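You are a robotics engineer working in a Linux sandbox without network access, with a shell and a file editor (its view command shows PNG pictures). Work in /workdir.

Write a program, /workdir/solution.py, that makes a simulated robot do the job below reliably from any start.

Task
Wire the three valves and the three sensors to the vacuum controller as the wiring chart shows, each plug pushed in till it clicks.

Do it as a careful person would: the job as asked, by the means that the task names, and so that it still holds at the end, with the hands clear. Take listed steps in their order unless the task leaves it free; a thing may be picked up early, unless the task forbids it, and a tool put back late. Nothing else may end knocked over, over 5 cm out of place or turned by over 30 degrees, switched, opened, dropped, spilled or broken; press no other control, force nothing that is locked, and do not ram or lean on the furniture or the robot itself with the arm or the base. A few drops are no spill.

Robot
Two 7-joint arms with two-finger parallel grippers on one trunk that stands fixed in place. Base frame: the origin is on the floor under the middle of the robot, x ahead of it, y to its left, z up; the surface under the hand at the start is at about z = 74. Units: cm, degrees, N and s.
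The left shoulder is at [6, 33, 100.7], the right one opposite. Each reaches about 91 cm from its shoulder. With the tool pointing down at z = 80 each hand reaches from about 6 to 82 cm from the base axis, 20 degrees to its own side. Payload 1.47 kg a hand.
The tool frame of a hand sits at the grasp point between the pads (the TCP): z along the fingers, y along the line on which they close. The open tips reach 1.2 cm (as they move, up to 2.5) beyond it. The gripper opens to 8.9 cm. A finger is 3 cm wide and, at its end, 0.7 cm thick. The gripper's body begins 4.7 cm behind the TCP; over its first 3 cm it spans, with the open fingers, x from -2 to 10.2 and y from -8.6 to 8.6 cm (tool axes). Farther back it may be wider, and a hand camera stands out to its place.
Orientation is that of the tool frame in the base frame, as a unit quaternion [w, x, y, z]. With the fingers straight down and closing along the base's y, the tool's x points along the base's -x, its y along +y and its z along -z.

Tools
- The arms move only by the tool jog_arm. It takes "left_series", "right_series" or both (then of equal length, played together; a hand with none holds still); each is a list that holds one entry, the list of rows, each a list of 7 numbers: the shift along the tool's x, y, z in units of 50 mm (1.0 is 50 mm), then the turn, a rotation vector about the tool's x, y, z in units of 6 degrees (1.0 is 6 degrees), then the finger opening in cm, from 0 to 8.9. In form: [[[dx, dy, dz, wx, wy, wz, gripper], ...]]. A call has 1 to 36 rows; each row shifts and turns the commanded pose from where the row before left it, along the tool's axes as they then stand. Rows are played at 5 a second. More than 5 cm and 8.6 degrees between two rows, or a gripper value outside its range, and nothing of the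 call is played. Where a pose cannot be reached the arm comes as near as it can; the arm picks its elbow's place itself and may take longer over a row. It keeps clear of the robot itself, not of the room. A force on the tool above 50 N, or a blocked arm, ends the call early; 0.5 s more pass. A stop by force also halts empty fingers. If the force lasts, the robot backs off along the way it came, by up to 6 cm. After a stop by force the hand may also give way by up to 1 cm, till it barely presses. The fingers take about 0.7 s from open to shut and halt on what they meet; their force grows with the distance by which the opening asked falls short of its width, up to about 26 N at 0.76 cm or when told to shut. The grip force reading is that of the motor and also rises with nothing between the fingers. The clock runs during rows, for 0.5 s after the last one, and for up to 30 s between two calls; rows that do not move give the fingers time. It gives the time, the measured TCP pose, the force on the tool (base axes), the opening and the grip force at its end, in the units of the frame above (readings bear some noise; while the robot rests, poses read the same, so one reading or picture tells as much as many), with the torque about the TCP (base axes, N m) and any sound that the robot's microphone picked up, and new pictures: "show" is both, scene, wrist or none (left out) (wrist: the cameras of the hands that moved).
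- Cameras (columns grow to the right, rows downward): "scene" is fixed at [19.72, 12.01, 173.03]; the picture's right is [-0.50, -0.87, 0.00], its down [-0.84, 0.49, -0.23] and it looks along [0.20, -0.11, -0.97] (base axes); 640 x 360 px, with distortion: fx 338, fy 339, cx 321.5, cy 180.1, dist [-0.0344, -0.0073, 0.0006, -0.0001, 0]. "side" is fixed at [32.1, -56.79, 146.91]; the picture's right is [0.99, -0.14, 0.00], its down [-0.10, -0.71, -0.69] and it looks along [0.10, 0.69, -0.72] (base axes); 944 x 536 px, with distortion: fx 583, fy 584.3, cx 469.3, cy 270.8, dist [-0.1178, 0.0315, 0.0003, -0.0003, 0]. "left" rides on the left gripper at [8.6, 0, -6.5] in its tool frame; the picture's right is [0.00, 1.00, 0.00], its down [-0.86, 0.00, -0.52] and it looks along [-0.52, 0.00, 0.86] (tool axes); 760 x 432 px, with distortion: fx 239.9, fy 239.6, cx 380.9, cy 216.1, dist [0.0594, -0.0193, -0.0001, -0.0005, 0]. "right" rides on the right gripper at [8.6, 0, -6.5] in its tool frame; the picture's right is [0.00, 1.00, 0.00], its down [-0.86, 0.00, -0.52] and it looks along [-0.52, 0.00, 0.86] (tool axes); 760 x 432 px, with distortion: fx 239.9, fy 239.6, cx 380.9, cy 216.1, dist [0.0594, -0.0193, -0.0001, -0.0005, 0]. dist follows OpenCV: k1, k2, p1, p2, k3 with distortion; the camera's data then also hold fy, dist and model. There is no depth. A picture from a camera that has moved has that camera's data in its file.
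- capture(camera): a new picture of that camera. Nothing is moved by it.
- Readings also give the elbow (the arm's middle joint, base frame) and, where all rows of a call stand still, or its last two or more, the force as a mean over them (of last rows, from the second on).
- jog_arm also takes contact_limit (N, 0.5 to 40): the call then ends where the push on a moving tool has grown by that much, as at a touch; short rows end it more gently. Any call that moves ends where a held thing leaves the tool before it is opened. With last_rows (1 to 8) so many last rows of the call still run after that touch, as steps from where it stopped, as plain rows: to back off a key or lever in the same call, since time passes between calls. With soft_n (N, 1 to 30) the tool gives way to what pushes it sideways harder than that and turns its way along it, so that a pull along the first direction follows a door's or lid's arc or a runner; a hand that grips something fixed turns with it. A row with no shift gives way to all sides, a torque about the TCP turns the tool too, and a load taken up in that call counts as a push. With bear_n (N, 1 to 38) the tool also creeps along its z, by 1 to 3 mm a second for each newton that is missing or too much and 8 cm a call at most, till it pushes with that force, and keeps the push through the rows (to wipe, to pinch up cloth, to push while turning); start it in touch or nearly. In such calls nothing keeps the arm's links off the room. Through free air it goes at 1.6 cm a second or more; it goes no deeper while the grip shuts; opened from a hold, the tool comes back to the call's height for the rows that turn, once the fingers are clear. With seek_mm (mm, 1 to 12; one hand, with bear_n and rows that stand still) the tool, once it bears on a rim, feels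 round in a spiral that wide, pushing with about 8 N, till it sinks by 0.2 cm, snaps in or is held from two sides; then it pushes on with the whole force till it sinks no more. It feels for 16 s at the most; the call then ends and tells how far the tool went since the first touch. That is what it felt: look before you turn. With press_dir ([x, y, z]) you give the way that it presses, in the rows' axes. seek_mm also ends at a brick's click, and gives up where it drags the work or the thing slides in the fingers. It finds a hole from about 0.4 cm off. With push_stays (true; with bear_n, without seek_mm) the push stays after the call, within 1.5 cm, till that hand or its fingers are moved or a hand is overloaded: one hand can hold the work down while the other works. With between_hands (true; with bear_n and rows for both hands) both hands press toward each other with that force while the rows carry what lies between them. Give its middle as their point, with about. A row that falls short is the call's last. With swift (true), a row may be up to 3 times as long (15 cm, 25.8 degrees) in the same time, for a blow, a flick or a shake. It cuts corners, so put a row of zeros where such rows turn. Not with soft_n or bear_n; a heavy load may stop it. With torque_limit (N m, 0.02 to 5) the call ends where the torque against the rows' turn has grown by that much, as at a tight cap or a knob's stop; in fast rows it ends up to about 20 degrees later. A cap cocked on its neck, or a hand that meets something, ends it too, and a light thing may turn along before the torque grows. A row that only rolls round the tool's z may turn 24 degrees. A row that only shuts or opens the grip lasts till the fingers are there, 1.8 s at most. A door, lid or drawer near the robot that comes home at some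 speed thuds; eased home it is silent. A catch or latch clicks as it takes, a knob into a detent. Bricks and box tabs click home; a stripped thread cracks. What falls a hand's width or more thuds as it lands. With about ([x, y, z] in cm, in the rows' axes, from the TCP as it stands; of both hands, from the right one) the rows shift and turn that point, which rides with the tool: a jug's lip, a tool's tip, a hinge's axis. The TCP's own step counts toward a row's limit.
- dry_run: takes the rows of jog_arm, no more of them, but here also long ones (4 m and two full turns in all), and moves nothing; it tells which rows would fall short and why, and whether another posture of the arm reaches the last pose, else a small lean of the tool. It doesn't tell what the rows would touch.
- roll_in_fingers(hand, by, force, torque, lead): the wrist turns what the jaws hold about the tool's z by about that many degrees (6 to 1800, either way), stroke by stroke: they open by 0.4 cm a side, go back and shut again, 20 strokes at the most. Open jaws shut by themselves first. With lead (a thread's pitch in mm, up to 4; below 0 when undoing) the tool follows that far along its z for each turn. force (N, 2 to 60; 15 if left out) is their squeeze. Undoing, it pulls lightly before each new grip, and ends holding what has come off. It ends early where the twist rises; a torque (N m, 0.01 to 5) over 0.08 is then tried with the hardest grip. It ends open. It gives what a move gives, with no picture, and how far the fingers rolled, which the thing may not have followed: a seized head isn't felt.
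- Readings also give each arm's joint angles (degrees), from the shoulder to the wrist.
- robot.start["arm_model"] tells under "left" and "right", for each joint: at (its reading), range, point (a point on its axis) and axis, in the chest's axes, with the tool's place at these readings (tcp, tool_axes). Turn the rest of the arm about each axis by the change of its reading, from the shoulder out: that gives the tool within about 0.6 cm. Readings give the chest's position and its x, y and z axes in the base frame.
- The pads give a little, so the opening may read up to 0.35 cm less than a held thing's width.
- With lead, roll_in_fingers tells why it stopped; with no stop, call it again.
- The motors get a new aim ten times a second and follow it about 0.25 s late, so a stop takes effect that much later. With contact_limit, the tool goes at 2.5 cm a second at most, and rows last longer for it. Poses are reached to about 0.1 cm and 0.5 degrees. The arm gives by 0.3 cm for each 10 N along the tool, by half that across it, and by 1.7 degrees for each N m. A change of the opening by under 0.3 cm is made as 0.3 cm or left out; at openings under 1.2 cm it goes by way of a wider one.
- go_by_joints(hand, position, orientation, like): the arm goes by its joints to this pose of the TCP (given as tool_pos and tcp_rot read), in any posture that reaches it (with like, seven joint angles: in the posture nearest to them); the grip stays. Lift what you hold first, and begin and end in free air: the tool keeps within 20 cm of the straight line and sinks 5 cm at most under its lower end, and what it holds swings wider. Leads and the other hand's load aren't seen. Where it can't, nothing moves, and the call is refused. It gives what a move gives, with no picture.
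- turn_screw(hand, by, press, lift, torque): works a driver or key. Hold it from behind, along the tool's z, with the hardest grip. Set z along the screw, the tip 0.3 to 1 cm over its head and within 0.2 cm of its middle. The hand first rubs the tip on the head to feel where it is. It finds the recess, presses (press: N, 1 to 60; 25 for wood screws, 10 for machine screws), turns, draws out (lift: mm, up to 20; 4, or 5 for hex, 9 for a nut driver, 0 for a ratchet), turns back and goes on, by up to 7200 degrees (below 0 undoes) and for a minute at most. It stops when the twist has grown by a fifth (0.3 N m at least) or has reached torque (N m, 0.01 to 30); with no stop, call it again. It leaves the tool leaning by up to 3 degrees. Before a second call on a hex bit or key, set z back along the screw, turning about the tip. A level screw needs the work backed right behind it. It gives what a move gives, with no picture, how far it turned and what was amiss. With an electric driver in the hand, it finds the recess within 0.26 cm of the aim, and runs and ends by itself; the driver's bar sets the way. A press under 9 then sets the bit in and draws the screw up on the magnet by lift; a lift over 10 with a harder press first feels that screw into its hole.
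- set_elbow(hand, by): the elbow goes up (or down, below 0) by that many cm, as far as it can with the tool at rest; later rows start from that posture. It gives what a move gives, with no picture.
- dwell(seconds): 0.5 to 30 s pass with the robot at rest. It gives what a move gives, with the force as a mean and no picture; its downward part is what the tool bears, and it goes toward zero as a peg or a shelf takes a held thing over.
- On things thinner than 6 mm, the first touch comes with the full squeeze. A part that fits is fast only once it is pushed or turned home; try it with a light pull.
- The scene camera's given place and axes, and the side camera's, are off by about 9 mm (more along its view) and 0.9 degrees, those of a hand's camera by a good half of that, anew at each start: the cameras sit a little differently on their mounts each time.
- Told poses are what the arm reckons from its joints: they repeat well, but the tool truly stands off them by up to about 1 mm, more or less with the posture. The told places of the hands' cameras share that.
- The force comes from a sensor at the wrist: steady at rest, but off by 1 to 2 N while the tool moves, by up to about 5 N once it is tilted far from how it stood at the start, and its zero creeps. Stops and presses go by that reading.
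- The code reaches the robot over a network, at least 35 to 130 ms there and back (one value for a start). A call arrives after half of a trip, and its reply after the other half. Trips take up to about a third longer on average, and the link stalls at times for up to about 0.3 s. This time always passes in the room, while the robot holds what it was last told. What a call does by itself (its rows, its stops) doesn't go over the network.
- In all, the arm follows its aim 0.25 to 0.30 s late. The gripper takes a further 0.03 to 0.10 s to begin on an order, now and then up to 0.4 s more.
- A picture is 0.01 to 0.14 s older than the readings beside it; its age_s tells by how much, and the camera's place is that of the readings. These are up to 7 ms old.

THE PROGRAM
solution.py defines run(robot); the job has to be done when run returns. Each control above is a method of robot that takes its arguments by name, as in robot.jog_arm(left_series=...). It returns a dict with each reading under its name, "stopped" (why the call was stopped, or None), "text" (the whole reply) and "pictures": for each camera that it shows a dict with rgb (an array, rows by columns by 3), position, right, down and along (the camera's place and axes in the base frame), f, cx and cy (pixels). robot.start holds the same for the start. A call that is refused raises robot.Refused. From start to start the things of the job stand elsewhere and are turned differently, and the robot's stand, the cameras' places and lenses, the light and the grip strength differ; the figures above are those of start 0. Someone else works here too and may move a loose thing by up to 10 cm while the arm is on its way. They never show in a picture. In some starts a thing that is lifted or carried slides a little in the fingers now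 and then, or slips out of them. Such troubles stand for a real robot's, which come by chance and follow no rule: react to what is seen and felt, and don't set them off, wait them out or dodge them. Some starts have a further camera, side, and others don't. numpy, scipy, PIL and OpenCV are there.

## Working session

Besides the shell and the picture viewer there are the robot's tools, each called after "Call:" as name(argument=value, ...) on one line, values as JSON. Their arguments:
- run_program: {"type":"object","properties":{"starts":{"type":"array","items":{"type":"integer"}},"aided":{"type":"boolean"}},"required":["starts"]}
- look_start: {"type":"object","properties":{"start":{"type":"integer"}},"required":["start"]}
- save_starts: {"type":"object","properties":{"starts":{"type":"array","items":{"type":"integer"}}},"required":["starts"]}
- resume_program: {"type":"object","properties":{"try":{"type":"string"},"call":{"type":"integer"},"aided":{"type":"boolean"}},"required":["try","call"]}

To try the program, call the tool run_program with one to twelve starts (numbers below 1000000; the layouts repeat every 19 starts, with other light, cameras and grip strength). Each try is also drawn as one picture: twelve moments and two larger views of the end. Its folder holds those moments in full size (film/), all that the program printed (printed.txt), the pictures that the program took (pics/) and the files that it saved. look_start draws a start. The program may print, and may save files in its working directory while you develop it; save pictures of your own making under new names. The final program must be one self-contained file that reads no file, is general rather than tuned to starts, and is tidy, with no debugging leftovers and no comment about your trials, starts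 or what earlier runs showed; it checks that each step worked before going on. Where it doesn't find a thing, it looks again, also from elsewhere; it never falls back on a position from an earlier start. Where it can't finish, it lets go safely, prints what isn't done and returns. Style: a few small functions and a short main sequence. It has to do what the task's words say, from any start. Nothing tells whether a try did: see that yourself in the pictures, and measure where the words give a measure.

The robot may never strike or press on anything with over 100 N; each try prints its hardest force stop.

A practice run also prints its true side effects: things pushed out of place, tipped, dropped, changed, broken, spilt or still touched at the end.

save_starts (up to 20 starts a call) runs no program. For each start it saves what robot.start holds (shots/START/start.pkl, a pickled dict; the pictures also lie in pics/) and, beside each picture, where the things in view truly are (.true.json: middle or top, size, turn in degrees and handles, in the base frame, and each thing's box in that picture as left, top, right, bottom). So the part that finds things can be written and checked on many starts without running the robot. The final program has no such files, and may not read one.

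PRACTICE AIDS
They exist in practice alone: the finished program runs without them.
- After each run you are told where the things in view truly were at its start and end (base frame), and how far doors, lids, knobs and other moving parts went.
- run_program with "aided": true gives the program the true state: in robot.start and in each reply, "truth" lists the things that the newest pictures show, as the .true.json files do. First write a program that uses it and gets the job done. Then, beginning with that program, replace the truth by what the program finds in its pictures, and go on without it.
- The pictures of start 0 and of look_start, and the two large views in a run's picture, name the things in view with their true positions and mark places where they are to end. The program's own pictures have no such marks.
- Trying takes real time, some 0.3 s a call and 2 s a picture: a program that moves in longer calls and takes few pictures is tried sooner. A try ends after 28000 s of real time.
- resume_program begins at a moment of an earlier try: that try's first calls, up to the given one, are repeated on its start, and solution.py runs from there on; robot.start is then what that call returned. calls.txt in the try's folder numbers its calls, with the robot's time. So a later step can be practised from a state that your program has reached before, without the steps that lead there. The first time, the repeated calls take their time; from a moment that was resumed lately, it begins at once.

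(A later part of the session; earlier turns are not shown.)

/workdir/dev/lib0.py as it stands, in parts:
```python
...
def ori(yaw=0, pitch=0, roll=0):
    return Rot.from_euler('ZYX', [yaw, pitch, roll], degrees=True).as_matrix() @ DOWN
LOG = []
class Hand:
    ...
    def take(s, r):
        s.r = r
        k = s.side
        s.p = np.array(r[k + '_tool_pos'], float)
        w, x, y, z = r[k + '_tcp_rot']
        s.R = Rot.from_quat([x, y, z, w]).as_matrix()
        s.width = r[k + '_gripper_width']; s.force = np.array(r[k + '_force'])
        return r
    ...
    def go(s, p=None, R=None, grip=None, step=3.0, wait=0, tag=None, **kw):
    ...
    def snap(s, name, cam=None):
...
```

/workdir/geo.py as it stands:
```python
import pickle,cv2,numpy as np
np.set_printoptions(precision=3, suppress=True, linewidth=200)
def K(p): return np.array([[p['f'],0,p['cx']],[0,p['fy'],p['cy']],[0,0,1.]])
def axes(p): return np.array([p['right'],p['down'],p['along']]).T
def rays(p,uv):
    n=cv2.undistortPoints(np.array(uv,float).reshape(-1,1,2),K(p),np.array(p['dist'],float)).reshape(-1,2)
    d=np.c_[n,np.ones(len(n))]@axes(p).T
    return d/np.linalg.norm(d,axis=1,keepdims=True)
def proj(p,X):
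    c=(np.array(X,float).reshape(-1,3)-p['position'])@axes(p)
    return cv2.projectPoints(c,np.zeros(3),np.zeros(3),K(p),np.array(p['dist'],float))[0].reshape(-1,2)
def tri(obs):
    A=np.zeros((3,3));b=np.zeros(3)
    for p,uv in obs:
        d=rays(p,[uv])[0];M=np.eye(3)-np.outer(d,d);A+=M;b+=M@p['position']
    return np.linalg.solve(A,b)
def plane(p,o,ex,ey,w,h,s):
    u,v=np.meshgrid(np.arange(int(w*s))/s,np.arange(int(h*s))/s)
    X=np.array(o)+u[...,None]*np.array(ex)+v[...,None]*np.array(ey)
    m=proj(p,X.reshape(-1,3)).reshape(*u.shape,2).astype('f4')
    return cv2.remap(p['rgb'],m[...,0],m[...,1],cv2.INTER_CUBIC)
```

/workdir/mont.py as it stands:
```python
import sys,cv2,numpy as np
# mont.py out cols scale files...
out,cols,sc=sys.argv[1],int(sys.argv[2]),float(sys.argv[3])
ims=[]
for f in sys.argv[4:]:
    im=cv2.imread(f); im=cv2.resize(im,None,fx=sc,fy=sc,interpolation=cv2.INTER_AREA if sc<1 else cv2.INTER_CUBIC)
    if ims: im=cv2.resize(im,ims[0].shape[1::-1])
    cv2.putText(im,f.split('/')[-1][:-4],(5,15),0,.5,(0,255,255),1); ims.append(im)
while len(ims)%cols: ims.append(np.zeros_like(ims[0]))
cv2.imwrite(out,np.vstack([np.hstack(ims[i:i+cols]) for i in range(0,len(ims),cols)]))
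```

View /workdir/v/z.png

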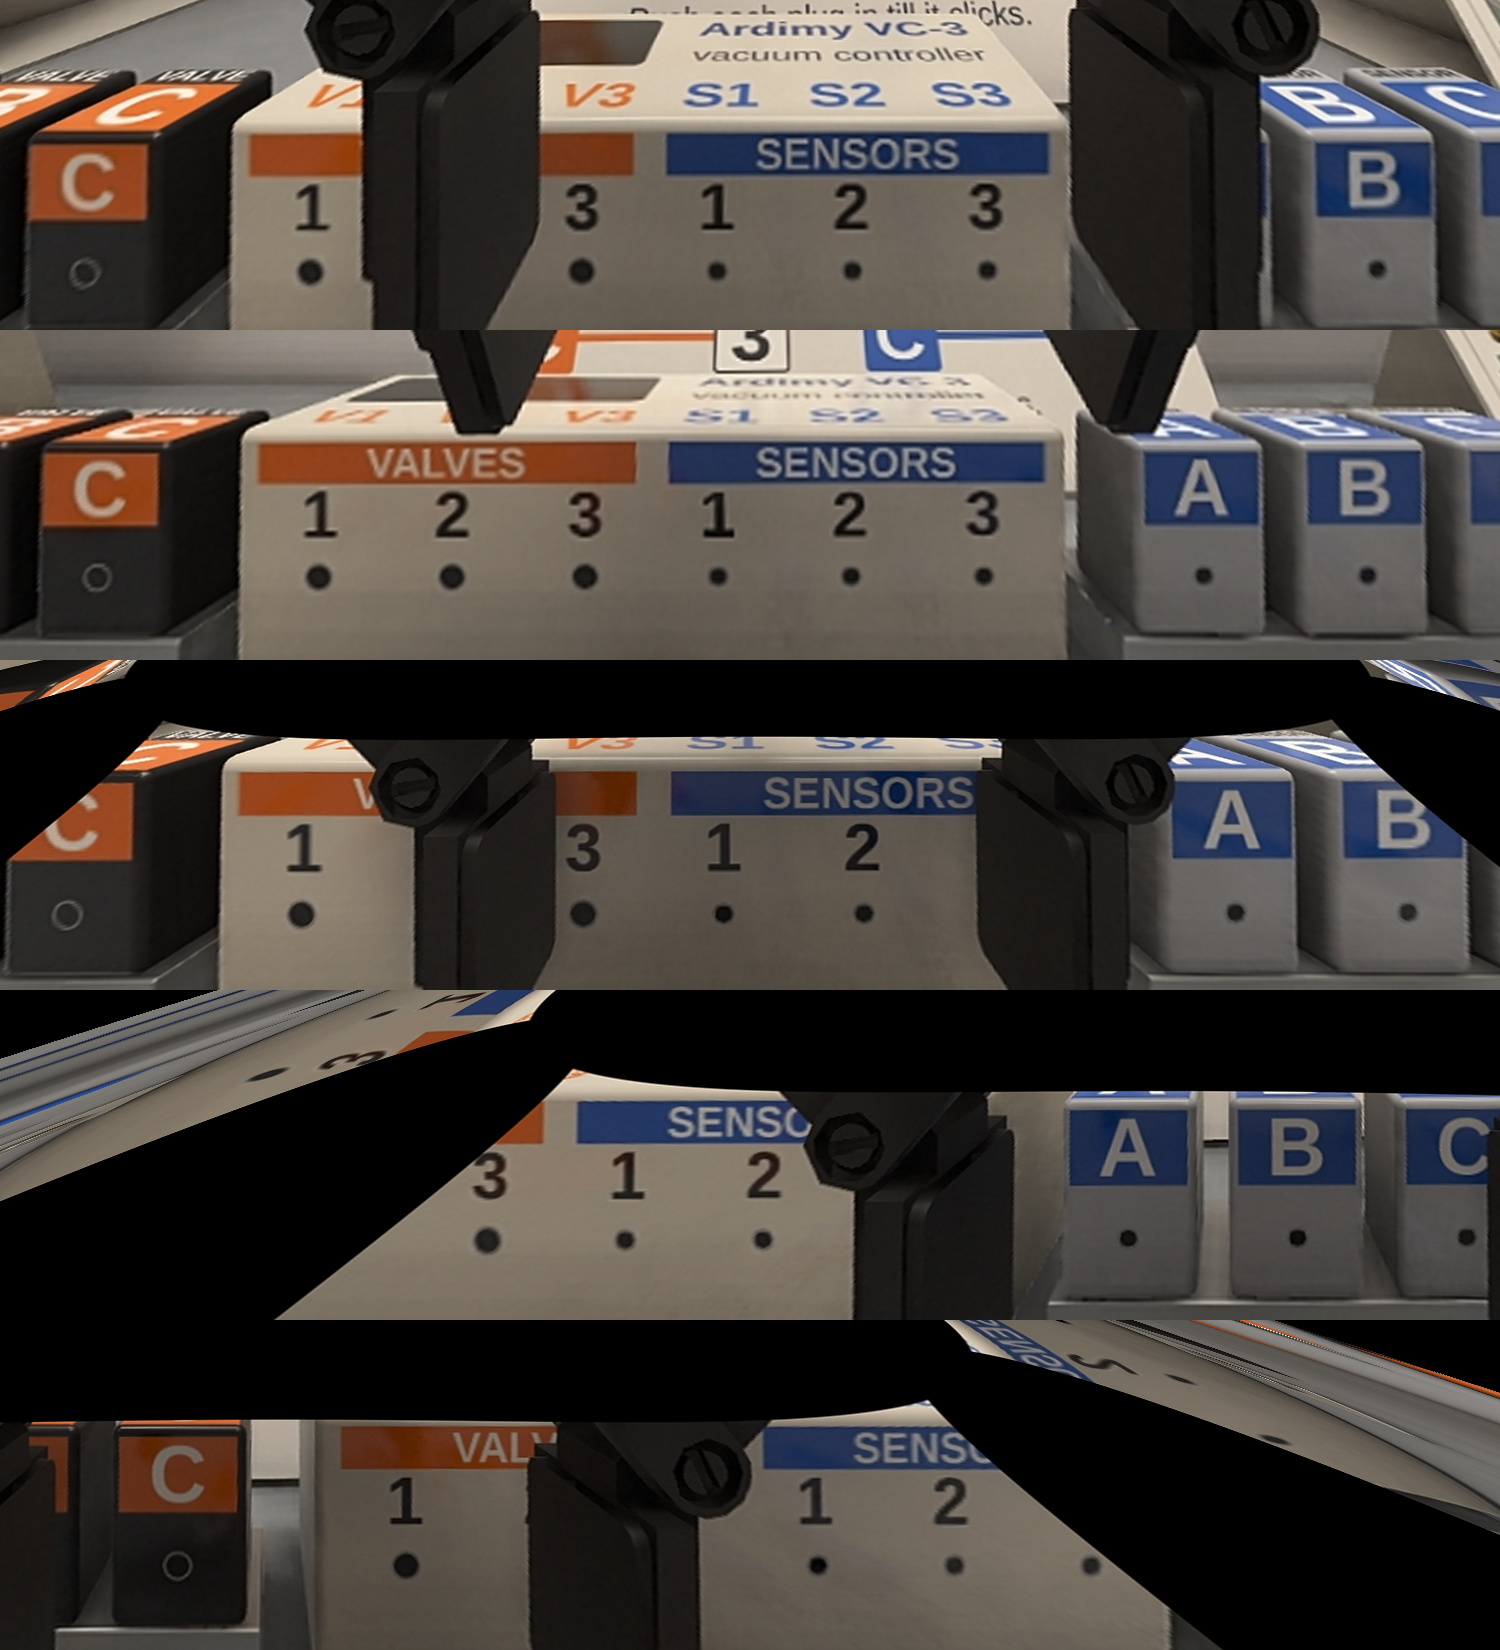

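```bash
cd /workdir; python3 -c "
from geo import *
L={l['name']:l for l in pickle.load(open('runs/003_start0/log.pkl','rb'))}
P={k:v['pic'] for k,v in L.items()}
print('S1',tri([(P['b'],(1164-760,299)),(P['c'],(392,755-432)),(P['f'],(1161-760,1084-864))]))
print('S2',tri([(P['b'],(1118-760,299)),(P['c'],(327,755-432)),(P['f'],(1117-760,1084-864))]))
ims=[plane(P[k],(53,34,83),(0,-1,0),(0,0,-1),56,10,30)[:,:,::-1].copy() for k in 'bfd']
for im in ims:
  for y in range(0,56,2): cv2.putText(im,str(34-y),(y*30,295),0,.4,(0,255,255)); cv2.line(im,(y*30,280),(y*30,300),(0,255,255))
  for z in range(1,10): cv2.putText(im,str(83-z),(0,z*30),0,.4,(0,255,255)); cv2.line(im,(0,z*30),(30,z*30),(0,255,255))
a=cv2.resize(P['g']['rgb'][230:432,280:470,::-1],None,fx=3,fy=3,interpolation=cv2.INTER_CUBIC)
b=cv2.resize(P['h']['rgb'][230:432,280:470,::-1],None,fx=3,fy=3,interpolation=cv2.INTER_CUBIC)
c=cv2.resize(P['d']['rgb'][0:202,400:580,::-1],None,fx=3,fy=3,interpolation=cv2.INTER_CUBIC)
g=lambda a:(255*(a/255)**.5).astype('u1')
cv2.imwrite('v/z.png',np.vstack(ims+[np.hstack([g(a),g(b),c])]))
"
```

```text
S1 [53.39   3.892 77.253]
S2 [53.377 -0.064 77.258]
```

View /workdir/v/z.png

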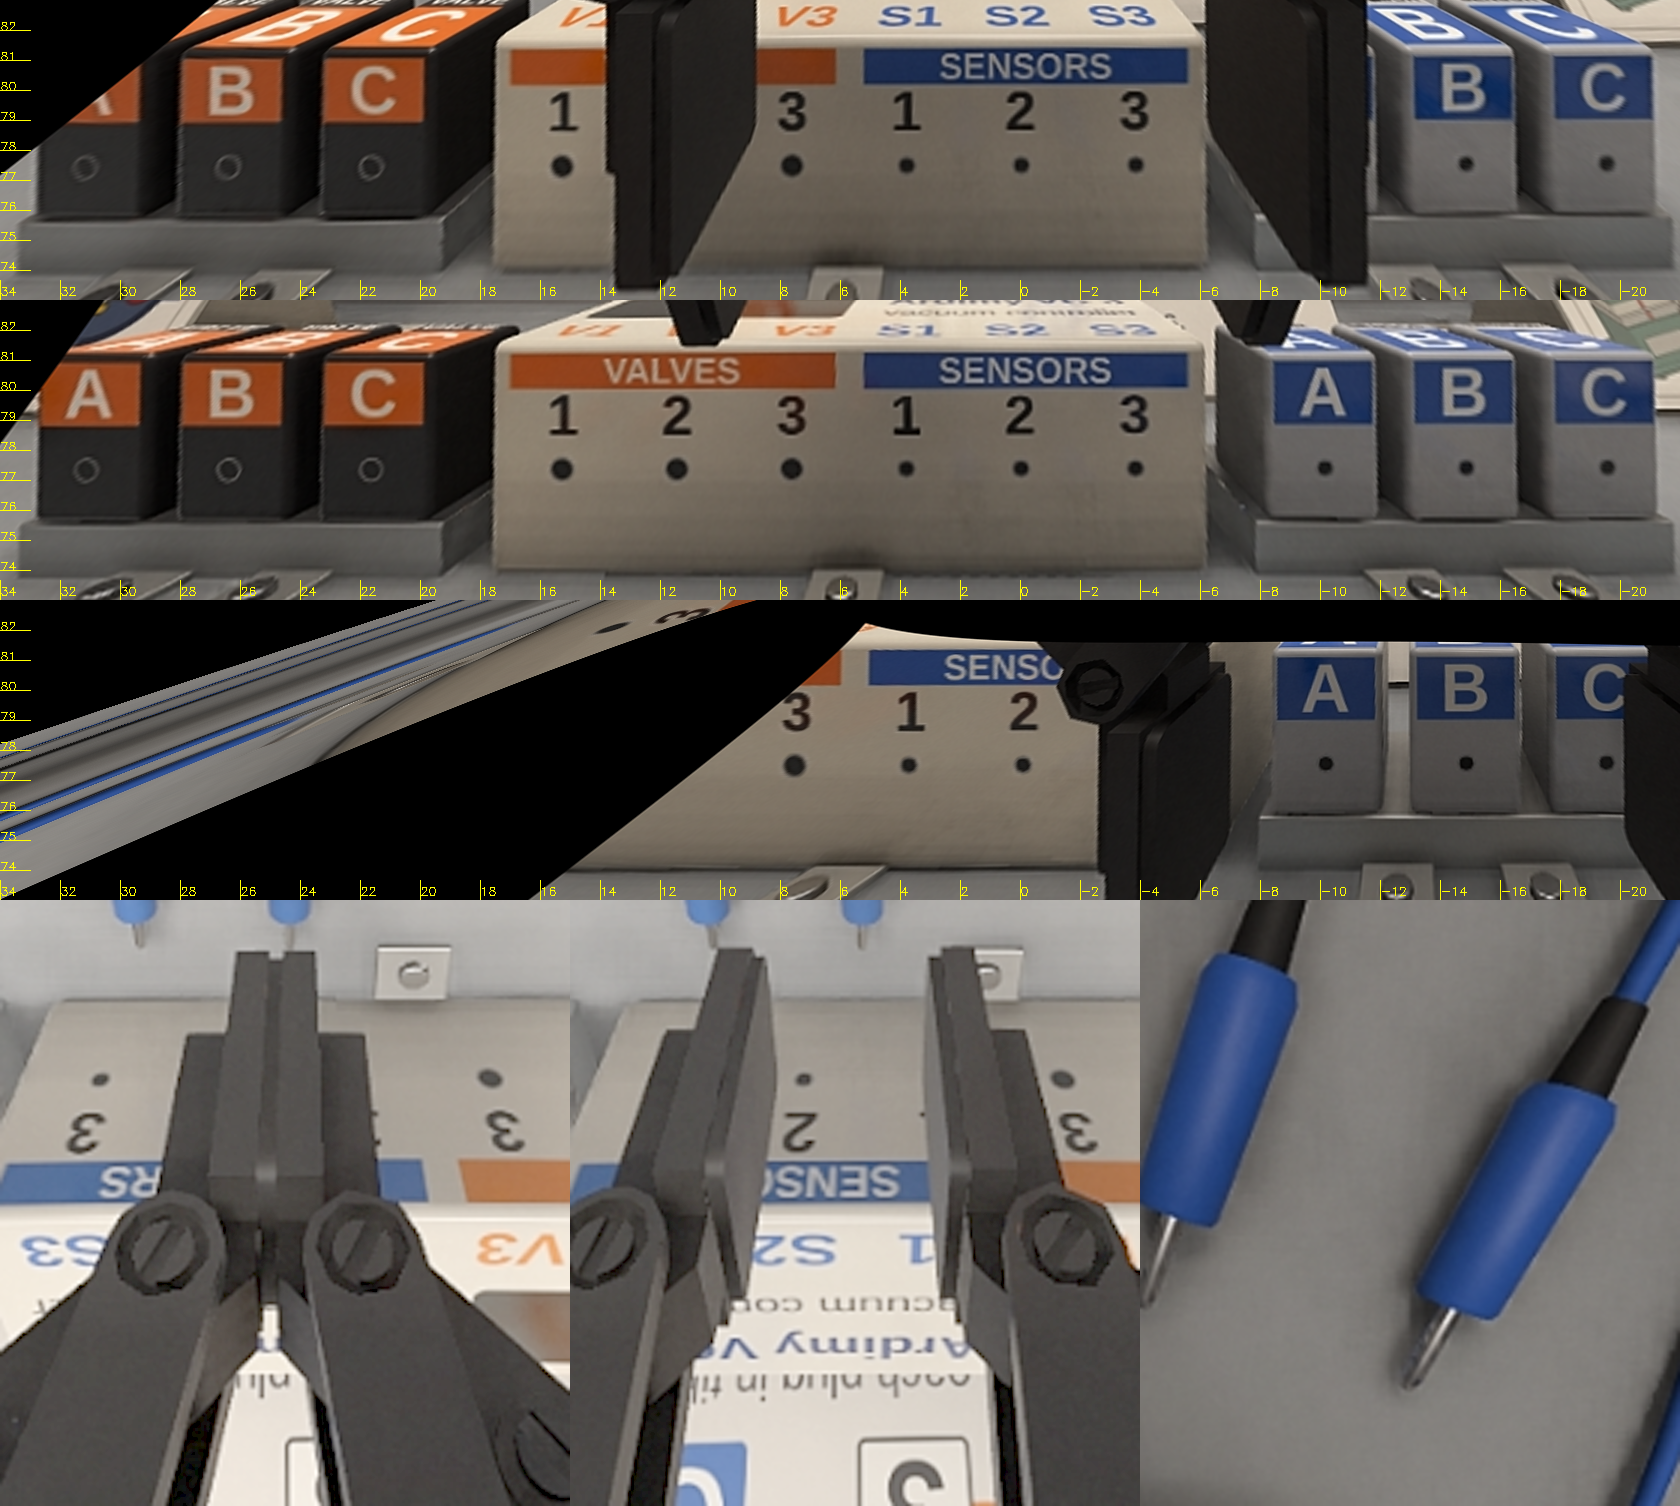

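```bash
cd /workdir; cat > dev/e2.py <<'E'
def plugs(r):
    for t in r.get('truth') or []:
        if 'plug' in t['name']: print('   ', t['name'], t['centre'], t['yaw'], t['tilt'], t['foot_top_z'])
def run(robot):
    L, H = Hand(robot, 'left'), Hand(robot, 'right')
    L.go([30, 40, 100], ori(), 8.8)
    H.go([46, -13, 80], ori(), 2.6, wait=2)
    H.go([46, -13, 75], step=0.3, contact_limit=4); print(H.r['text'].split('\n')[0:3])
    H.take(robot.dwell(seconds=0.5)); print(H.p, H.force)
    H.go([46, -13, 79], grip=1.2, wait=3)
    H.go([46, -13, 75], step=0.3, contact_limit=4)
    H.take(robot.dwell(seconds=0.5)); print(H.p, H.force)
    zt = H.p[2]
    H.go([46, -13, 81], grip=2.6, wait=3)
    g = np.array([48.1 + 1.2 - 2.2, 2.0, zt + 0.15])
    H.go(g + [0, 0, 4], ori(-1)); H.snap('a')
    H.go(g, step=1); H.snap('b')
    H.go(g, grip=0, wait=4); H.snap('c'); print(H.r['right_grasp_force'])
    H.go(g + [0, 0, 3.5], step=1); H.snap('d')
    zs = g[2] + (77.4 - 74.63)
    H.go([53.1 - 3.6 - 1.0, 3.8, zs], ori(), step=1, wait=1); H.snap('e')
    r = H.go([53.1 - 2.0, 3.8, zs], step=0.2, contact_limit=5); H.snap('f'); print(r['text'])
    r = H.take(robot.jog_arm(right_series=[[[0,0,0,0,0,0,0]] * 10], bear_n=30, seek_mm=4, press_dir=[-1, 0, 0])); print(r['text']); H.snap('g')
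    H.go(grip=2.4, wait=3); H.snap('h')
    H.go(H.p + [0, 0, 8]); H.snap('i')
    H.go([40, 0, 98], grip=8.8); H.snap('j'); H.snap('side', 'side')
E
cat dev/lib0.py dev/e2.py > solution.py
```

```text
(no output)
```

Call:
run_program(starts=[0], aided=true)

```text
start 0: the program ran to its end; ended at 39 s after 29 calls; force stops 0; side effects: none; picture: runs/004_start0/film.png
truly, at the start (base frame, cm): orange lead middle [31.5, 13.6, 74.5]; orange plug middle [40.6, 11.0, 74.6], turned 64.0 degrees; orange plug middle [38.6, 7.6, 74.6], turned 63.0 degrees; orange lead middle [33.6, 18.9, 74.3]; orange plug middle [42.6, 21.6, 74.6], turned 96.0 degrees; orange plug middle [42.8, 18.0, 74.6], turned 98.0 degrees; orange lead middle [31.5, 34.5, 74.3]; orange plug middle [40.9, 33.7, 74.6], turned 71.0 degrees; orange plug middle [39.4, 29.4, 74.6], turned 71.0 degrees; blue lead middle [38.6, -0.2, 74.3]; blue plug middle [48.1, 2.0, 74.6], turned 89.0 degrees; blue plug middle [48.0, -2.6, 74.6], turned 89.0 degrees; blue lead middle [30.3, -5.9, 74.3]; blue plug middle [40.0, -6.5, 74.6], turned 73.0 degrees; blue plug middle [38.7, -10.9, 74.6], turned 73.0 degrees; blue lead middle [37.0, -22.0, 74.3]
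truly, at the end (base frame, cm): orange lead middle [31.5, 13.6, 74.5]; orange plug middle [40.6, 11.0, 74.6], turned 64.0 degrees; orange plug middle [38.6, 7.6, 74.6], turned 63.0 degrees; orange lead middle [33.6, 18.9, 74.3]; orange plug middle [42.6, 21.6, 74.6], turned 96.0 degrees; orange plug middle [42.8, 18.0, 74.6], turned 98.0 degrees; orange lead middle [31.5, 34.5, 74.3]; orange plug middle [40.9, 33.7, 74.6], turned 71.0 degrees; orange plug middle [39.4, 29.4, 74.6], turned 71.0 degrees; blue lead middle [41.6, 3.3, 75.4]; blue plug middle [52.0, 4.1, 77.6], turned 90.0 degrees; blue plug middle [48.8, -3.2, 74.7], turned 66.0 degrees; blue lead middle [30.3, -5.9, 74.3]; blue plug middle [40.0, -6.5, 74.6], turned 73.0 degrees; blue plug middle [38.7, -10.9, 74.6], turned 73.0 degrees; blue lead middle [37.0, -22.0, 74.3]
t 27.4 want [51.1   3.8  79.51] got [49.69  3.84 79.46] F [-0.4  0.1 -0.3] w 1.28 stopped in row 10 (right hand): the force on the tool changed by as much as was asked; the commanded pose now lies on the row's line, as far along as the tool got
time: 27.4
left_tool_pos: [29.99, 39.96, 100.0]
left_tcp_rot: [0.0, 0.0, 1.0, -0.001]
left_force: [0.1, -0.1, 0.1]
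left_wrist_torque: [0.02, 0.01, 0.0]
left_gripper_width: 8.87
left_grasp_force: 0.0
left_joint angles: [35.0, -60.1, -34.5, 147.3, -29.3, 88.1, -162.8]
left_elbow: [-11.3, 48.8, 119.09]
right_tool_pos: [49.69, 3.84, 79.46]
right_tcp_rot: [-0.001, 0.0, 1.0, 0.0]
right_force: [-0.4, 0.1, -0.3]
right_wrist_torque: [-0.02, 0.05, 0.01]
right_gripper_width: 1.28
right_grasp_force: 26.0
right_joint angles: [49.3, 32.2, -10.3, 103.2, 7.7, 45.4, -144.9]
right_elbow: [19.71, -18.5, 122.8]
right joints allow a turn about the tool's z of: [350.0, -70.0]
chest position: [0.01, -0.0, 100.71]
chest axes: [[1.0, 0.0, 0.0], [0.0, 1.0, 0.0], [0.0, 0.0, 1.0]]
stopped in row 10 (right hand): the force on the tool changed by as much as was asked; the commanded pose now lies on the row's line, as far along as the tool got
time: 34.0
left_tool_pos: [29.99, 39.96, 100.0]
left_tcp_rot: [0.0, 0.0, 1.0, -0.001]
left_force: [0.4, -0.2, 0.2]
left_mean force: [0.11, -0.11, 0.15]
left_wrist_torque: [0.04, 0.05, 0.0]
left_gripper_width: 8.87
left_grasp_force: 0.1
left_joint angles: [35.0, -60.1, -34.5, 147.3, -29.3, 88.1, -162.8]
left_elbow: [-11.3, 48.8, 119.09]
right_tool_pos: [51.51, 4.16, 79.62]
right_tcp_rot: [-0.063, 0.001, 0.998, -0.005]
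right_force: [-2.0, -0.7, 0.3]
right_mean force: [-11.81, -0.25, 1.28]
right_wrist_torque: [-0.05, -0.01, -0.02]
right_gripper_width: 1.28
right_grasp_force: 26.1
right_joint angles: [43.6, 38.5, -7.2, 90.6, 10.0, 57.6, -148.0]
right_elbow: [22.62, -18.11, 120.38]
right joints allow a turn about the tool's z of: [350.0, -60.0]
the right tool went since the first touch: [1.82, 0.26, 0.17]
chest position: [0.01, -0.0, 100.71]
chest axes: [[1.0, 0.0, 0.0], [0.0, 1.0, 0.0], [0.0, 0.0, 1.0]]
heard: snap
stopped in row 10 (right hand): it sank and bears again, or is held from two sides; the commanded pose is now the measured one
right  t 35.7 want [51.51  4.16 79.62] got [51.51  4.16 79.63] F [-0.4  0.4  0.2] w 2.44 None
right  t 37.0 want [51.51  4.16 87.63] got [51.58  4.19 87.65] F [-0.8  0.4 -0.1] w 2.44 None
right  t 39.2 want [40.  0. 98.] got [39.99 -0.01 97.97] F [-0.3  0.3  0.3] w 8.79 None
```

```bash
cd /workdir; head -22 runs/004_start0/printed.txt | cut -c1-170; python3 -c "
import pickle,cv2,numpy as np
L=pickle.load(open('runs/004_start0/log.pkl','rb'))
ims=[]
for l in L:
  print(l['name'],l['p'],[(t['centre'],t['yaw'],t['tilt'],t['foot_top_z']) for t in l['truth'] if t['name']=='blue plug'][:2])
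  if l['name'] in 'abcdefgh': ims.append(cv2.resize(l['pic']['rgb'][200:400,300:460,::-1],None,fx=2.5,fy=2.5,interpolation=cv2.INTER_CUBIC))
cv2.imwrite('v/z.png',np.vstack([np.hstack(ims[:4]),np.hstack(ims[4:]),cv2.resize(np.hstack([L[-3]['pic']['rgb'],L[-2]['pic']['rgb']])[:,:,::-1],(1600,455))]))
"
```

```text
left  t 2.0 want [ 30.  40. 100.] got [29.95 39.98 99.95] F [0.3 0.1 0. ] w 8.87 None
right  t 4.9 want [ 46. -13.  80.] got [ 45.95 -13.04  79.98] F [0.  0.  0.1] w 2.61 None
right  t 8.2 want [ 46. -13.  75.] got [ 46.02 -12.99  76.59] F [-0.1  0.1  0. ] w 2.61 stopped in row 14 (right hand): the force on the tool changed by as much as was as
['time: 8.2', 'left_tool_pos: [29.99, 39.96, 100.0]', 'left_tcp_rot: [0.0, 0.0, 1.0, -0.001]']
[ 46.01 -12.96  76.59] [-0.2  0.1  0.1]
right  t 10.7 want [ 46. -13.  79.] got [ 45.91 -13.11  78.95] F [-0.3 -0.6 -0.3] w 1.19 None
right  t 13.4 want [ 46. -13.  75.] got [ 46.04 -12.93  76.59] F [-0.3  0.2 -0.5] w 1.19 stopped in row 11 (right hand): the force on the tool changed by as much as was a
[ 46.04 -12.94  76.59] [-0.3  0.  -0.4]
right  t 16.2 want [ 46. -13.  81.] got [ 46.02 -13.07  80.97] F [-0.1  0.2 -0.2] w 2.61 None
right  t 18.2 want [47.1   2.   80.74] got [47.09  2.08 80.77] F [-0.4 -0.1  0.2] w 2.61 None
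right  t 19.9 want [47.1   2.   76.74] got [47.03  1.91 76.68] F [ 0.   0.1 -0.3] w 2.61 None
right  t 21.7 want [47.1   2.   76.74] got [47.13  1.96 76.69] F [0.1 0.1 0. ] w 1.28 None
24.8
right  t 23.2 want [47.1   2.   80.24] got [47.14  2.01 80.28] F [-0.3  0.2 -0.4] w 1.28 None
right  t 24.7 want [48.5   3.8  79.51] got [48.43  3.8  79.54] F [ 0.   0.2 -0.4] w 1.28 None
right  t 27.4 want [51.1   3.8  79.51] got [49.69  3.84 79.46] F [-0.4  0.1 -0.3] w 1.28 stopped in row 10 (right hand): the force on the tool changed by as much as was a
time: 27.4
left_tool_pos: [29.99, 39.96, 100.0]
left_tcp_rot: [0.0, 0.0, 1.0, -0.001]
left_force: [0.1, -0.1, 0.1]
left_wrist_torque: [0.02, 0.01, 0.0]
left_gripper_width: 8.87
a [47.09  2.08 80.77] [([48.1, 2.0, 74.6], 89.0, 90, [74.0, 75.3]), ([48.0, -2.6, 74.6], 89.0, 90, [74.0, 75.3])]
b [47.03  1.91 76.68] [([48.1, 2.0, 74.6], 89.0, 90, [74.0, 75.3]), ([48.0, -2.6, 74.6], 89.0, 90, [74.0, 75.3])]
c [47.13  1.96 76.69] [([48.1, 1.9, 74.6], 89.0, 90, [74.0, 75.3]), ([48.0, -2.6, 74.6], 89.0, 90, [74.0, 75.3])]
d [47.14  2.01 80.28] [([48.1, 2.0, 78.2], 89.0, 90, [77.6, 78.9]), ([48.0, -2.7, 74.6], 89.0, 90, [73.8, 75.4])]
e [48.43  3.8  79.54] [([49.3, 3.8, 77.5], 90.0, 90, [76.8, 78.1]), ([48.1, -2.7, 74.6], 85.0, 90, [73.8, 75.4])]
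f [49.69  3.84 79.46] [([50.6, 3.8, 77.4], 90.0, 90, [76.7, 78.1]), ([48.1, -2.7, 74.6], 82.0, 90, [73.8, 75.4])]
g [51.51  4.16 79.62] [([52.0, 4.1, 77.6], 90.0, 90, [76.9, 78.3]), ([48.8, -3.2, 74.7], 66.0, 90, [73.8, 75.5])]
h [51.51  4.16 79.63] [([52.0, 4.1, 77.6], 90.0, 90, [76.9, 78.3]), ([48.8, -3.2, 74.7], 66.0, 90, [73.8, 75.5])]
i [51.58  4.19 87.65] [([52.0, 4.1, 77.6], 90.0, 90, [76.9, 78.3]), ([48.8, -3.2, 74.7], 66.0, 90, [73.8, 75.5])]
j [ 3.999e+01 -1.000e-02  9.797e+01] [([52.0, 4.1, 77.6], 90.0, 90, [76.9, 78.3]), ([48.8, -3.2, 74.7], 66.0, 90, [73.8, 75.5])]
side [ 3.999e+01 -1.000e-02  9.797e+01] [([52.0, 4.1, 77.6], 90.0, 90, [76.9, 78.3]), ([48.8, -3.2, 74.7], 66.0, 90, [73.8, 75.5])]
```

View /workdir/v/z.png

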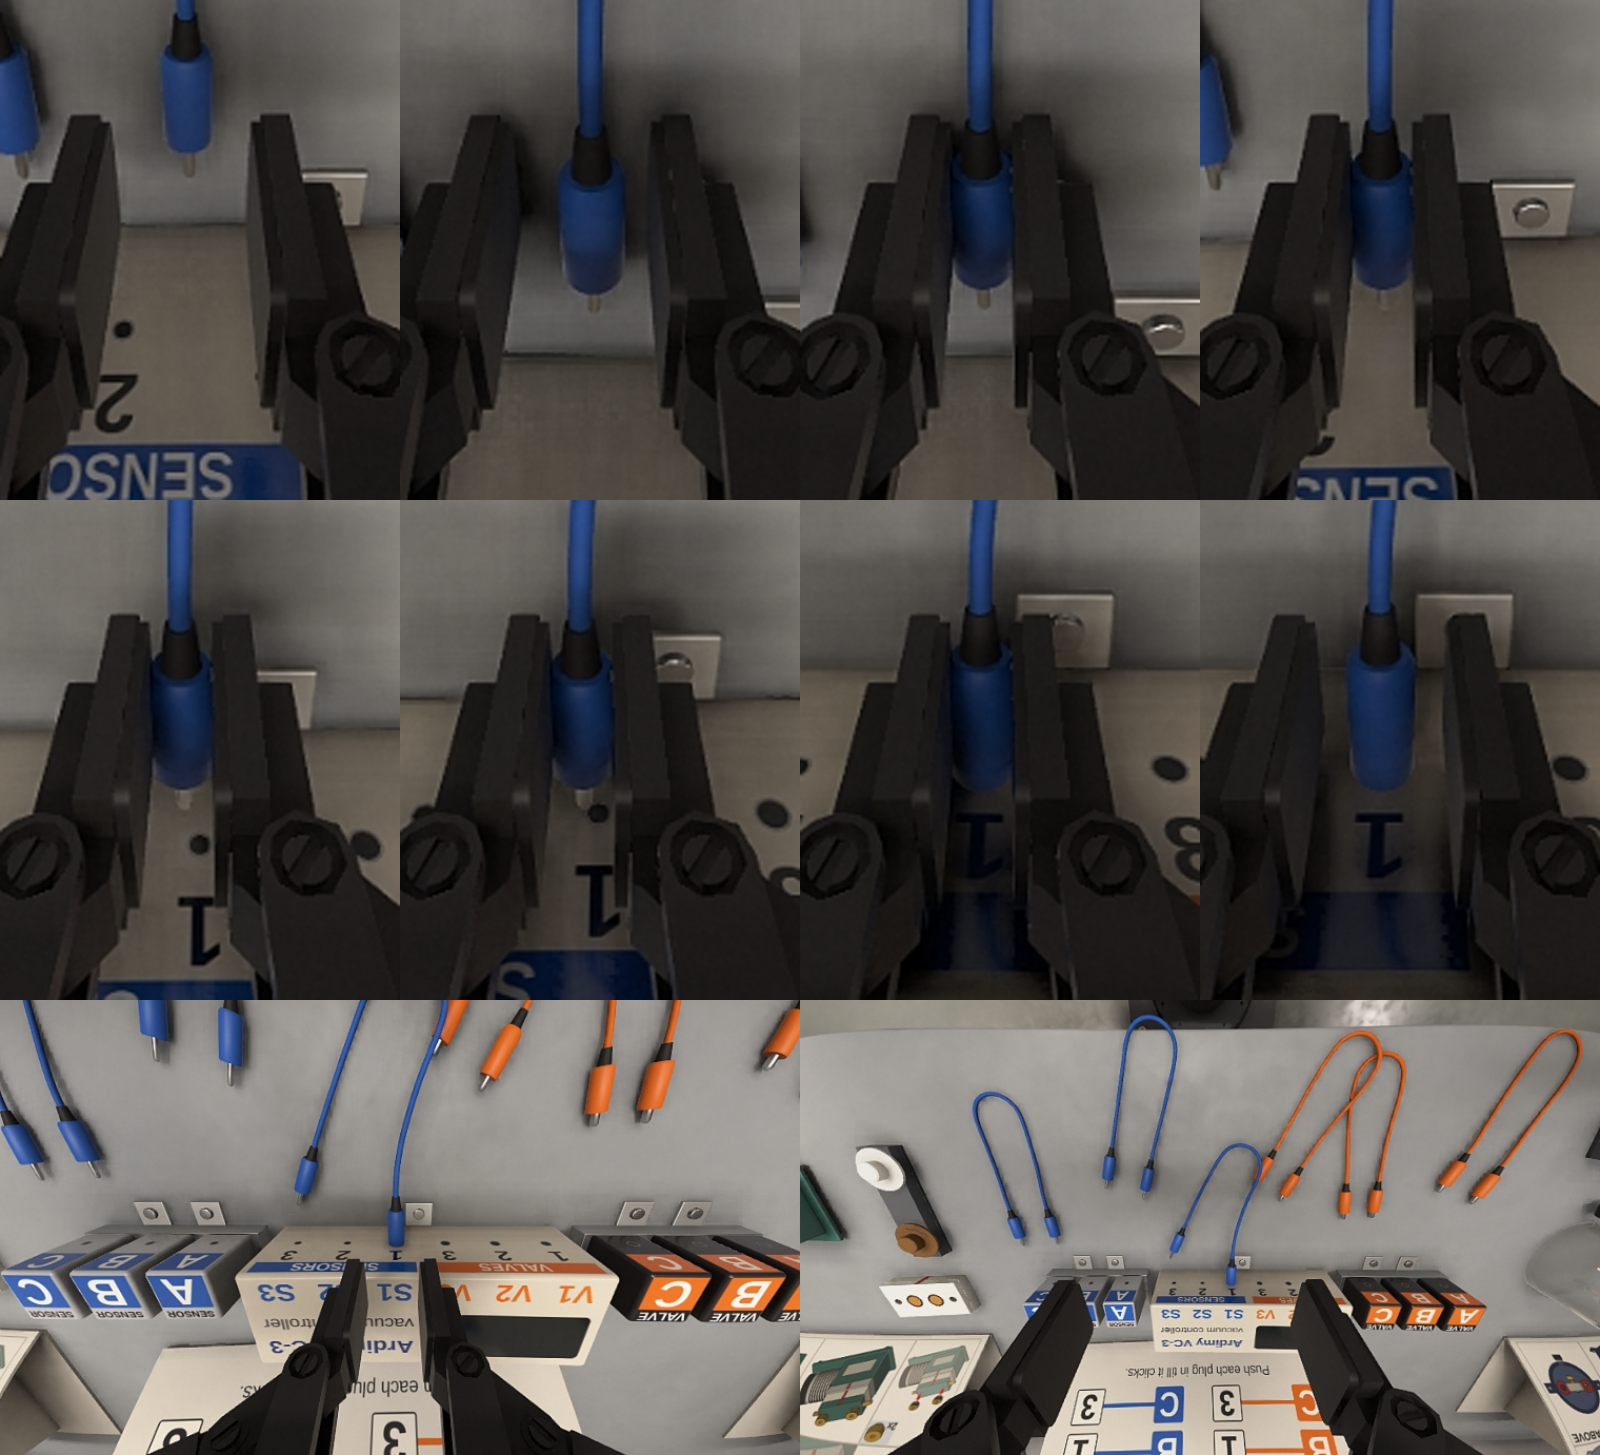

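```bash
cd /workdir; cat > dev/e3.py <<'E'
def leads(r):
    out = []
    for t in r['truth']:
        if 'lead' in t['name']: out.append([])
        else: out[-1].append(t)
    return out
def run(robot):
    L, H = Hand(robot, 'left'), Hand(robot, 'right')
    H.go([30, -30, 100], ori(), 8.8)
    ys = dict(A=31.3, B=26.6, C=21.9, V1=15.5, V2=11.7, V3=7.9)
    n = 0
    for li, pair in [(1, ('B', 'V1')), (2, ('A', 'V2')), (0, ('C', 'V3'))]:
        done = []
        for k, sock in enumerate(pair):
            L.go([42, 20, 95], ori(), 2.6); L.snap(f'top{n}')
            ps = leads(dict(truth=LOG[-1]['truth']))[li]
            print(ps)
            ps = [p for p in ps if p['centre'][2] < 76.5]
            t = max(ps, key=lambda p: p['centre'][1])
            yaw = t['yaw'] - 90
            d = np.array([np.cos(np.radians(yaw)), np.sin(np.radians(yaw)), 0])
            g = np.array(t['centre']) + d * (1.4 - 2.2); g[2] = 76.7
            L.go(g + [0, 0, 6], ori(yaw)); L.go(g, step=1)
            L.go(g, grip=0, wait=3)
            L.go(g + [0, 0, 4], step=1)
            zs = 76.7 + (77.6 - 74.63)
            L.go([47.5, ys[sock], zs + 1], ori(), step=1.5)
            L.go([49.5, ys[sock], zs], ori(), step=1, wait=1); L.snap(f'pre{n}')
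            for i in range(1 if n else 10):
                r = L.go([49.5 + (2.2 if n else 0.22 * (i + 1)), ys[sock], zs], ori(), step=0.15, contact_limit=30)
                print([l for l in r['text'].split('\n') if 'heard' in l], r['left_tcp_rot'], r['left_wrist_torque'])
            L.snap(f'in{n}')
            L.go(grip=2.4, wait=2)
            L.go(L.p + [0, 0, 8])
            n += 1
    L.go([42, 20, 95], ori(), 2.6); L.snap(f'top{n}')
E
cat dev/lib0.py dev/e3.py > solution.py
```

```text
(no output)
```

Call:
run_program(starts=[0], aided=true)

```text
start 0: the program ran to its end; ended at 134 s after 90 calls; force stops 1, the hardest at 50 N; side effects: none; picture: runs/005_start0/film.png
truly, at the start (base frame, cm): orange lead middle [31.5, 13.6, 74.5]; orange plug middle [40.6, 11.0, 74.6], turned 64.0 degrees; orange plug middle [38.6, 7.6, 74.6], turned 63.0 degrees; orange lead middle [33.6, 18.9, 74.3]; orange plug middle [42.6, 21.6, 74.6], turned 96.0 degrees; orange plug middle [42.8, 18.0, 74.6], turned 98.0 degrees; orange lead middle [31.5, 34.5, 74.3]; orange plug middle [40.9, 33.7, 74.6], turned 71.0 degrees; orange plug middle [39.4, 29.4, 74.6], turned 71.0 degrees; blue lead middle [38.6, -0.2, 74.3]; blue plug middle [48.1, 2.0, 74.6], turned 89.0 degrees; blue plug middle [48.0, -2.6, 74.6], turned 89.0 degrees; blue lead middle [30.3, -5.9, 74.3]; blue plug middle [40.0, -6.5, 74.6], turned 73.0 degrees; blue plug middle [38.7, -10.9, 74.6], turned 73.0 degrees; blue lead middle [37.0, -22.0, 74.3]
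truly, at the end (base frame, cm): orange lead middle [43.2, 14.8, 76.0]; orange plug middle [51.6, 21.8, 77.5], turned 90.0 degrees; orange plug middle [51.8, 7.9, 77.6], turned 90.0 degrees; orange lead middle [43.1, 20.9, 75.7]; orange plug middle [51.7, 26.5, 77.5], turned 89.0 degrees; orange plug middle [51.8, 15.5, 77.6], turned 90.0 degrees; orange lead middle [44.0, 21.6, 76.1]; orange plug middle [51.8, 31.2, 77.5], turned 91.0 degrees; orange plug middle [51.4, 11.7, 77.5], turned 91.0 degrees; blue lead middle [38.6, -0.2, 74.3]; blue plug middle [48.1, 2.0, 74.6], turned 89.0 degrees; blue plug middle [48.0, -2.6, 74.6], turned 89.0 degrees; blue lead middle [30.3, -5.9, 74.3]; blue plug middle [40.0, -6.5, 74.6], turned 73.0 degrees; blue plug middle [38.7, -10.9, 74.6], turned 73.0 degrees; blue lead middle [37.0, -22.0, 74.3]
orange plug', 'centre': [40.7, 11.2, 74.7], 'size': [1.3, 1.3, 4.8], 'yaw': 62.0, 'tilt': 90, 'foot_top_z': [74.0, 75.3]}, {'name': 'orange plug', 'centre': [38.6, 7.6, 74.6], 'size': [1.3, 1.3, 4.8], 'yaw': 63.0, 'tilt': 90, 'foot_top_z': [73.9, 75.4]}]
left  t 95.1 want [39.99 11.58 82.7 ] got [39.86 11.52 82.78] F [0.2 0.1 0.4] w 2.64 None
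left  t 97.2 want [39.99 11.58 76.7 ] got [40.01 11.56 76.64] F [ 0.  -0.2  0.2] w 2.64 None
left  t 98.8 want [39.99 11.58 76.7 ] got [40.01 11.56 76.73] F [ 0.1 -0.2  0.1] w 1.28 None
left  t 100.2 want [39.99 11.58 80.7 ] got [39.98 11.61 80.72] F [ 0.  -0.2 -0.3] w 1.28 None
left  t 102.7 want [47.5  21.9  80.67] got [47.59 21.91 80.62] F [-0.2 -0.1 -0.2] w 1.28 None
left  t 104.1 want [49.5  21.9  79.67] got [49.48 21.84 79.65] F [-0.2 -0.1 -0.1] w 1.28 None
left  t 107.8 want [51.7  21.9  79.67] got [50.67 21.74 79.51] F [-22.    0.5   6.5] w 1.28 None
[] [-0.011, 0.0, 1.0, 0.001] [0.07, 0.23, 0.02]
left  t 109.8 want [50.67 21.74 79.51] got [50.86 21.75 79.51] F [ 0.  -0.3  0.1] w 2.35 None
left  t 111.0 want [50.86 21.75 87.51] got [51.57 21.85 87.69] F [-0.2 -0.2  0. ] w 2.35 None
left  t 112.6 want [42. 20. 95.] got [42.03 20.03 94.97] F [-0.2 -0.2  0.3] w 2.64 None
[{'name': 'orange plug', 'centre': [51.6, 21.8, 77.5], 'size': [1.3, 1.3, 4.8], 'yaw': 90.0, 'tilt': 92, 'foot_top_z': [76.8, 78.3]}, {'name': 'orange plug', 'centre': [39.4, 7.8, 74.7], 'size': [1.3, 1.3, 4.8], 'yaw': 18.0, 'tilt': 90, 'foot_top_z': [73.9, 75.4]}]
left  t 115.6 want [39.15  8.56 82.7 ] got [39.12  8.55 82.61] F [ 0.  -0.4  0.2] w 2.64 None
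left  t 117.4 want [39.15  8.56 76.7 ] got [39.12  8.52 76.74] F [ 0.  -0.3  0.3] w 2.64 None
left  t 119.0 want [39.15  8.56 76.7 ] got [39.17  8.63 76.77] F [-0.2 -0.3  0.3] w 1.28 None
left  t 120.5 want [39.15  8.56 80.7 ] got [39.17  8.54 80.62] F [-0.1 -0.1 -0.1] w 1.28 None
left  t 123.3 want [47.5   7.9  80.67] got [47.52  7.86 80.69] F [-0.3 -0.1  0. ] w 1.28 None
left  t 124.7 want [49.5   7.9  79.67] got [49.5   7.97 79.67] F [-0.1 -0.1  0.1] w 1.28 None
left  t 128.5 want [51.7   7.9  79.67] got [51.    7.84 79.69] F [-15.2   3.6   5.9] w 1.28 None
['heard: snap'] [-0.005, 0.002, 1.0, 0.001] [0.11, 0.15, 0.09]
left  t 130.5 want [51.    7.84 79.69] got [51.    7.84 79.69] F [-0.2 -0.2  0.1] w 2.35 None
left  t 131.9 want [51.    7.84 87.69] got [51.62  7.96 87.78] F [-0.3 -0.4  0. ] w 2.35 None
left  t 133.7 want [42. 20. 95.] got [41.97 19.93 94.98] F [-0.2 -0.6  0. ] w 2.64 None
```

```bash
cd /workdir; grep -v "^\[{" runs/005_start0/printed.txt | grep -B1 "^\[" | cut -c1-150 | grep -v '^--'; python3 mont.py v/z.png 2 1 runs/005_start0/x_top{1,2,3,4,5,6}.png
```

```text
left  t 17.4 want [49.72 26.6  79.67] got [49.74 26.63 79.68] F [0. 0. 0.] w 1.28 None
[] [0.004, -0.001, 1.0, 0.001] [0.01, 0.0, 0.0]
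left  t 18.4 want [49.94 26.6  79.67] got [49.93 26.51 79.64] F [0.1 0.1 0.1] w 1.28 None
[] [-0.002, -0.001, 1.0, -0.001] [0.0, 0.01, 0.0]
left  t 19.5 want [50.16 26.6  79.67] got [50.07 26.51 79.63] F [-1.7 -3.1  0.3] w 1.28 None
[] [-0.002, 0.007, 1.0, 0.002] [-0.02, 0.04, -0.09]
left  t 20.7 want [50.38 26.6  79.67] got [50.26 26.47 79.59] F [-4.2 -4.2  0.4] w 1.28 None
[] [-0.003, 0.0, 1.0, -0.004] [-0.08, 0.07, -0.13]
left  t 22.0 want [50.6  26.6  79.67] got [50.35 26.46 79.61] F [-7.1 -7.3  0. ] w 1.28 None
[] [-0.001, 0.001, 1.0, 0.003] [-0.08, 0.13, -0.22]
left  t 23.4 want [50.82 26.6  79.67] got [50.54 26.51 79.62] F [-12.2  -8.3   0.9] w 1.28 None
[] [-0.003, 0.002, 1.0, -0.004] [-0.18, 0.22, -0.27]
left  t 24.9 want [51.04 26.6  79.67] got [50.94 26.48 79.59] F [-14.1  -9.6   1.4] w 1.28 None
['heard: snap'] [-0.002, 0.001, 1.0, 0.0] [-0.16, 0.2, -0.23]
left  t 26.1 want [51.26 26.6  79.67] got [50.95 26.47 79.6 ] F [-18.9 -10.7   2.3] w 1.28 None
[] [-0.003, 0.001, 1.0, 0.0] [-0.18, 0.22, -0.2]
left  t 27.5 want [51.48 26.6  79.67] got [51.04 26.43 79.57] F [-27.2 -12.5   4.9] w 1.28 None
[] [-0.007, 0.0, 1.0, 0.002] [-0.23, 0.46, -0.21]
left  t 29.2 want [51.7  26.6  79.67] got [51.54 26.47 79.49] F [-28.8 -14.3   2.6] w 1.28 None
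[] [-0.003, 0.003, 1.0, -0.003] [-0.27, 0.6, -0.13]
left  t 49.1 want [51.7  15.5  79.67] got [51.01 15.45 79.64] F [-14.2   1.3   4.8] w 1.28 None
['heard: snap'] [-0.009, 0.001, 1.0, 0.0] [0.08, 0.17, 0.05]
left  t 68.6 want [51.7  31.3  79.67] got [51.01 31.14 79.54] F [-16.2  -1.4   5.8] w 1.28 None
['heard: snap'] [-0.01, -0.002, 1.0, 0.001] [0.03, 0.19, -0.03]
left  t 88.4 want [51.7  11.7  79.67] got [50.43 11.63 79.41] F [-25.1   3.7   5.8] w 1.28 None
[] [-0.015, 0.003, 1.0, 0.004] [0.1, 0.4, 0.13]
left  t 107.8 want [51.7  21.9  79.67] got [50.67 21.74 79.51] F [-22.    0.5   6.5] w 1.28 None
[] [-0.011, 0.0, 1.0, 0.001] [0.07, 0.23, 0.02]
left  t 128.5 want [51.7   7.9  79.67] got [51.    7.84 79.69] F [-15.2   3.6   5.9] w 1.28 None
['heard: snap'] [-0.005, 0.002, 1.0, 0.001] [0.11, 0.15, 0.09]
```

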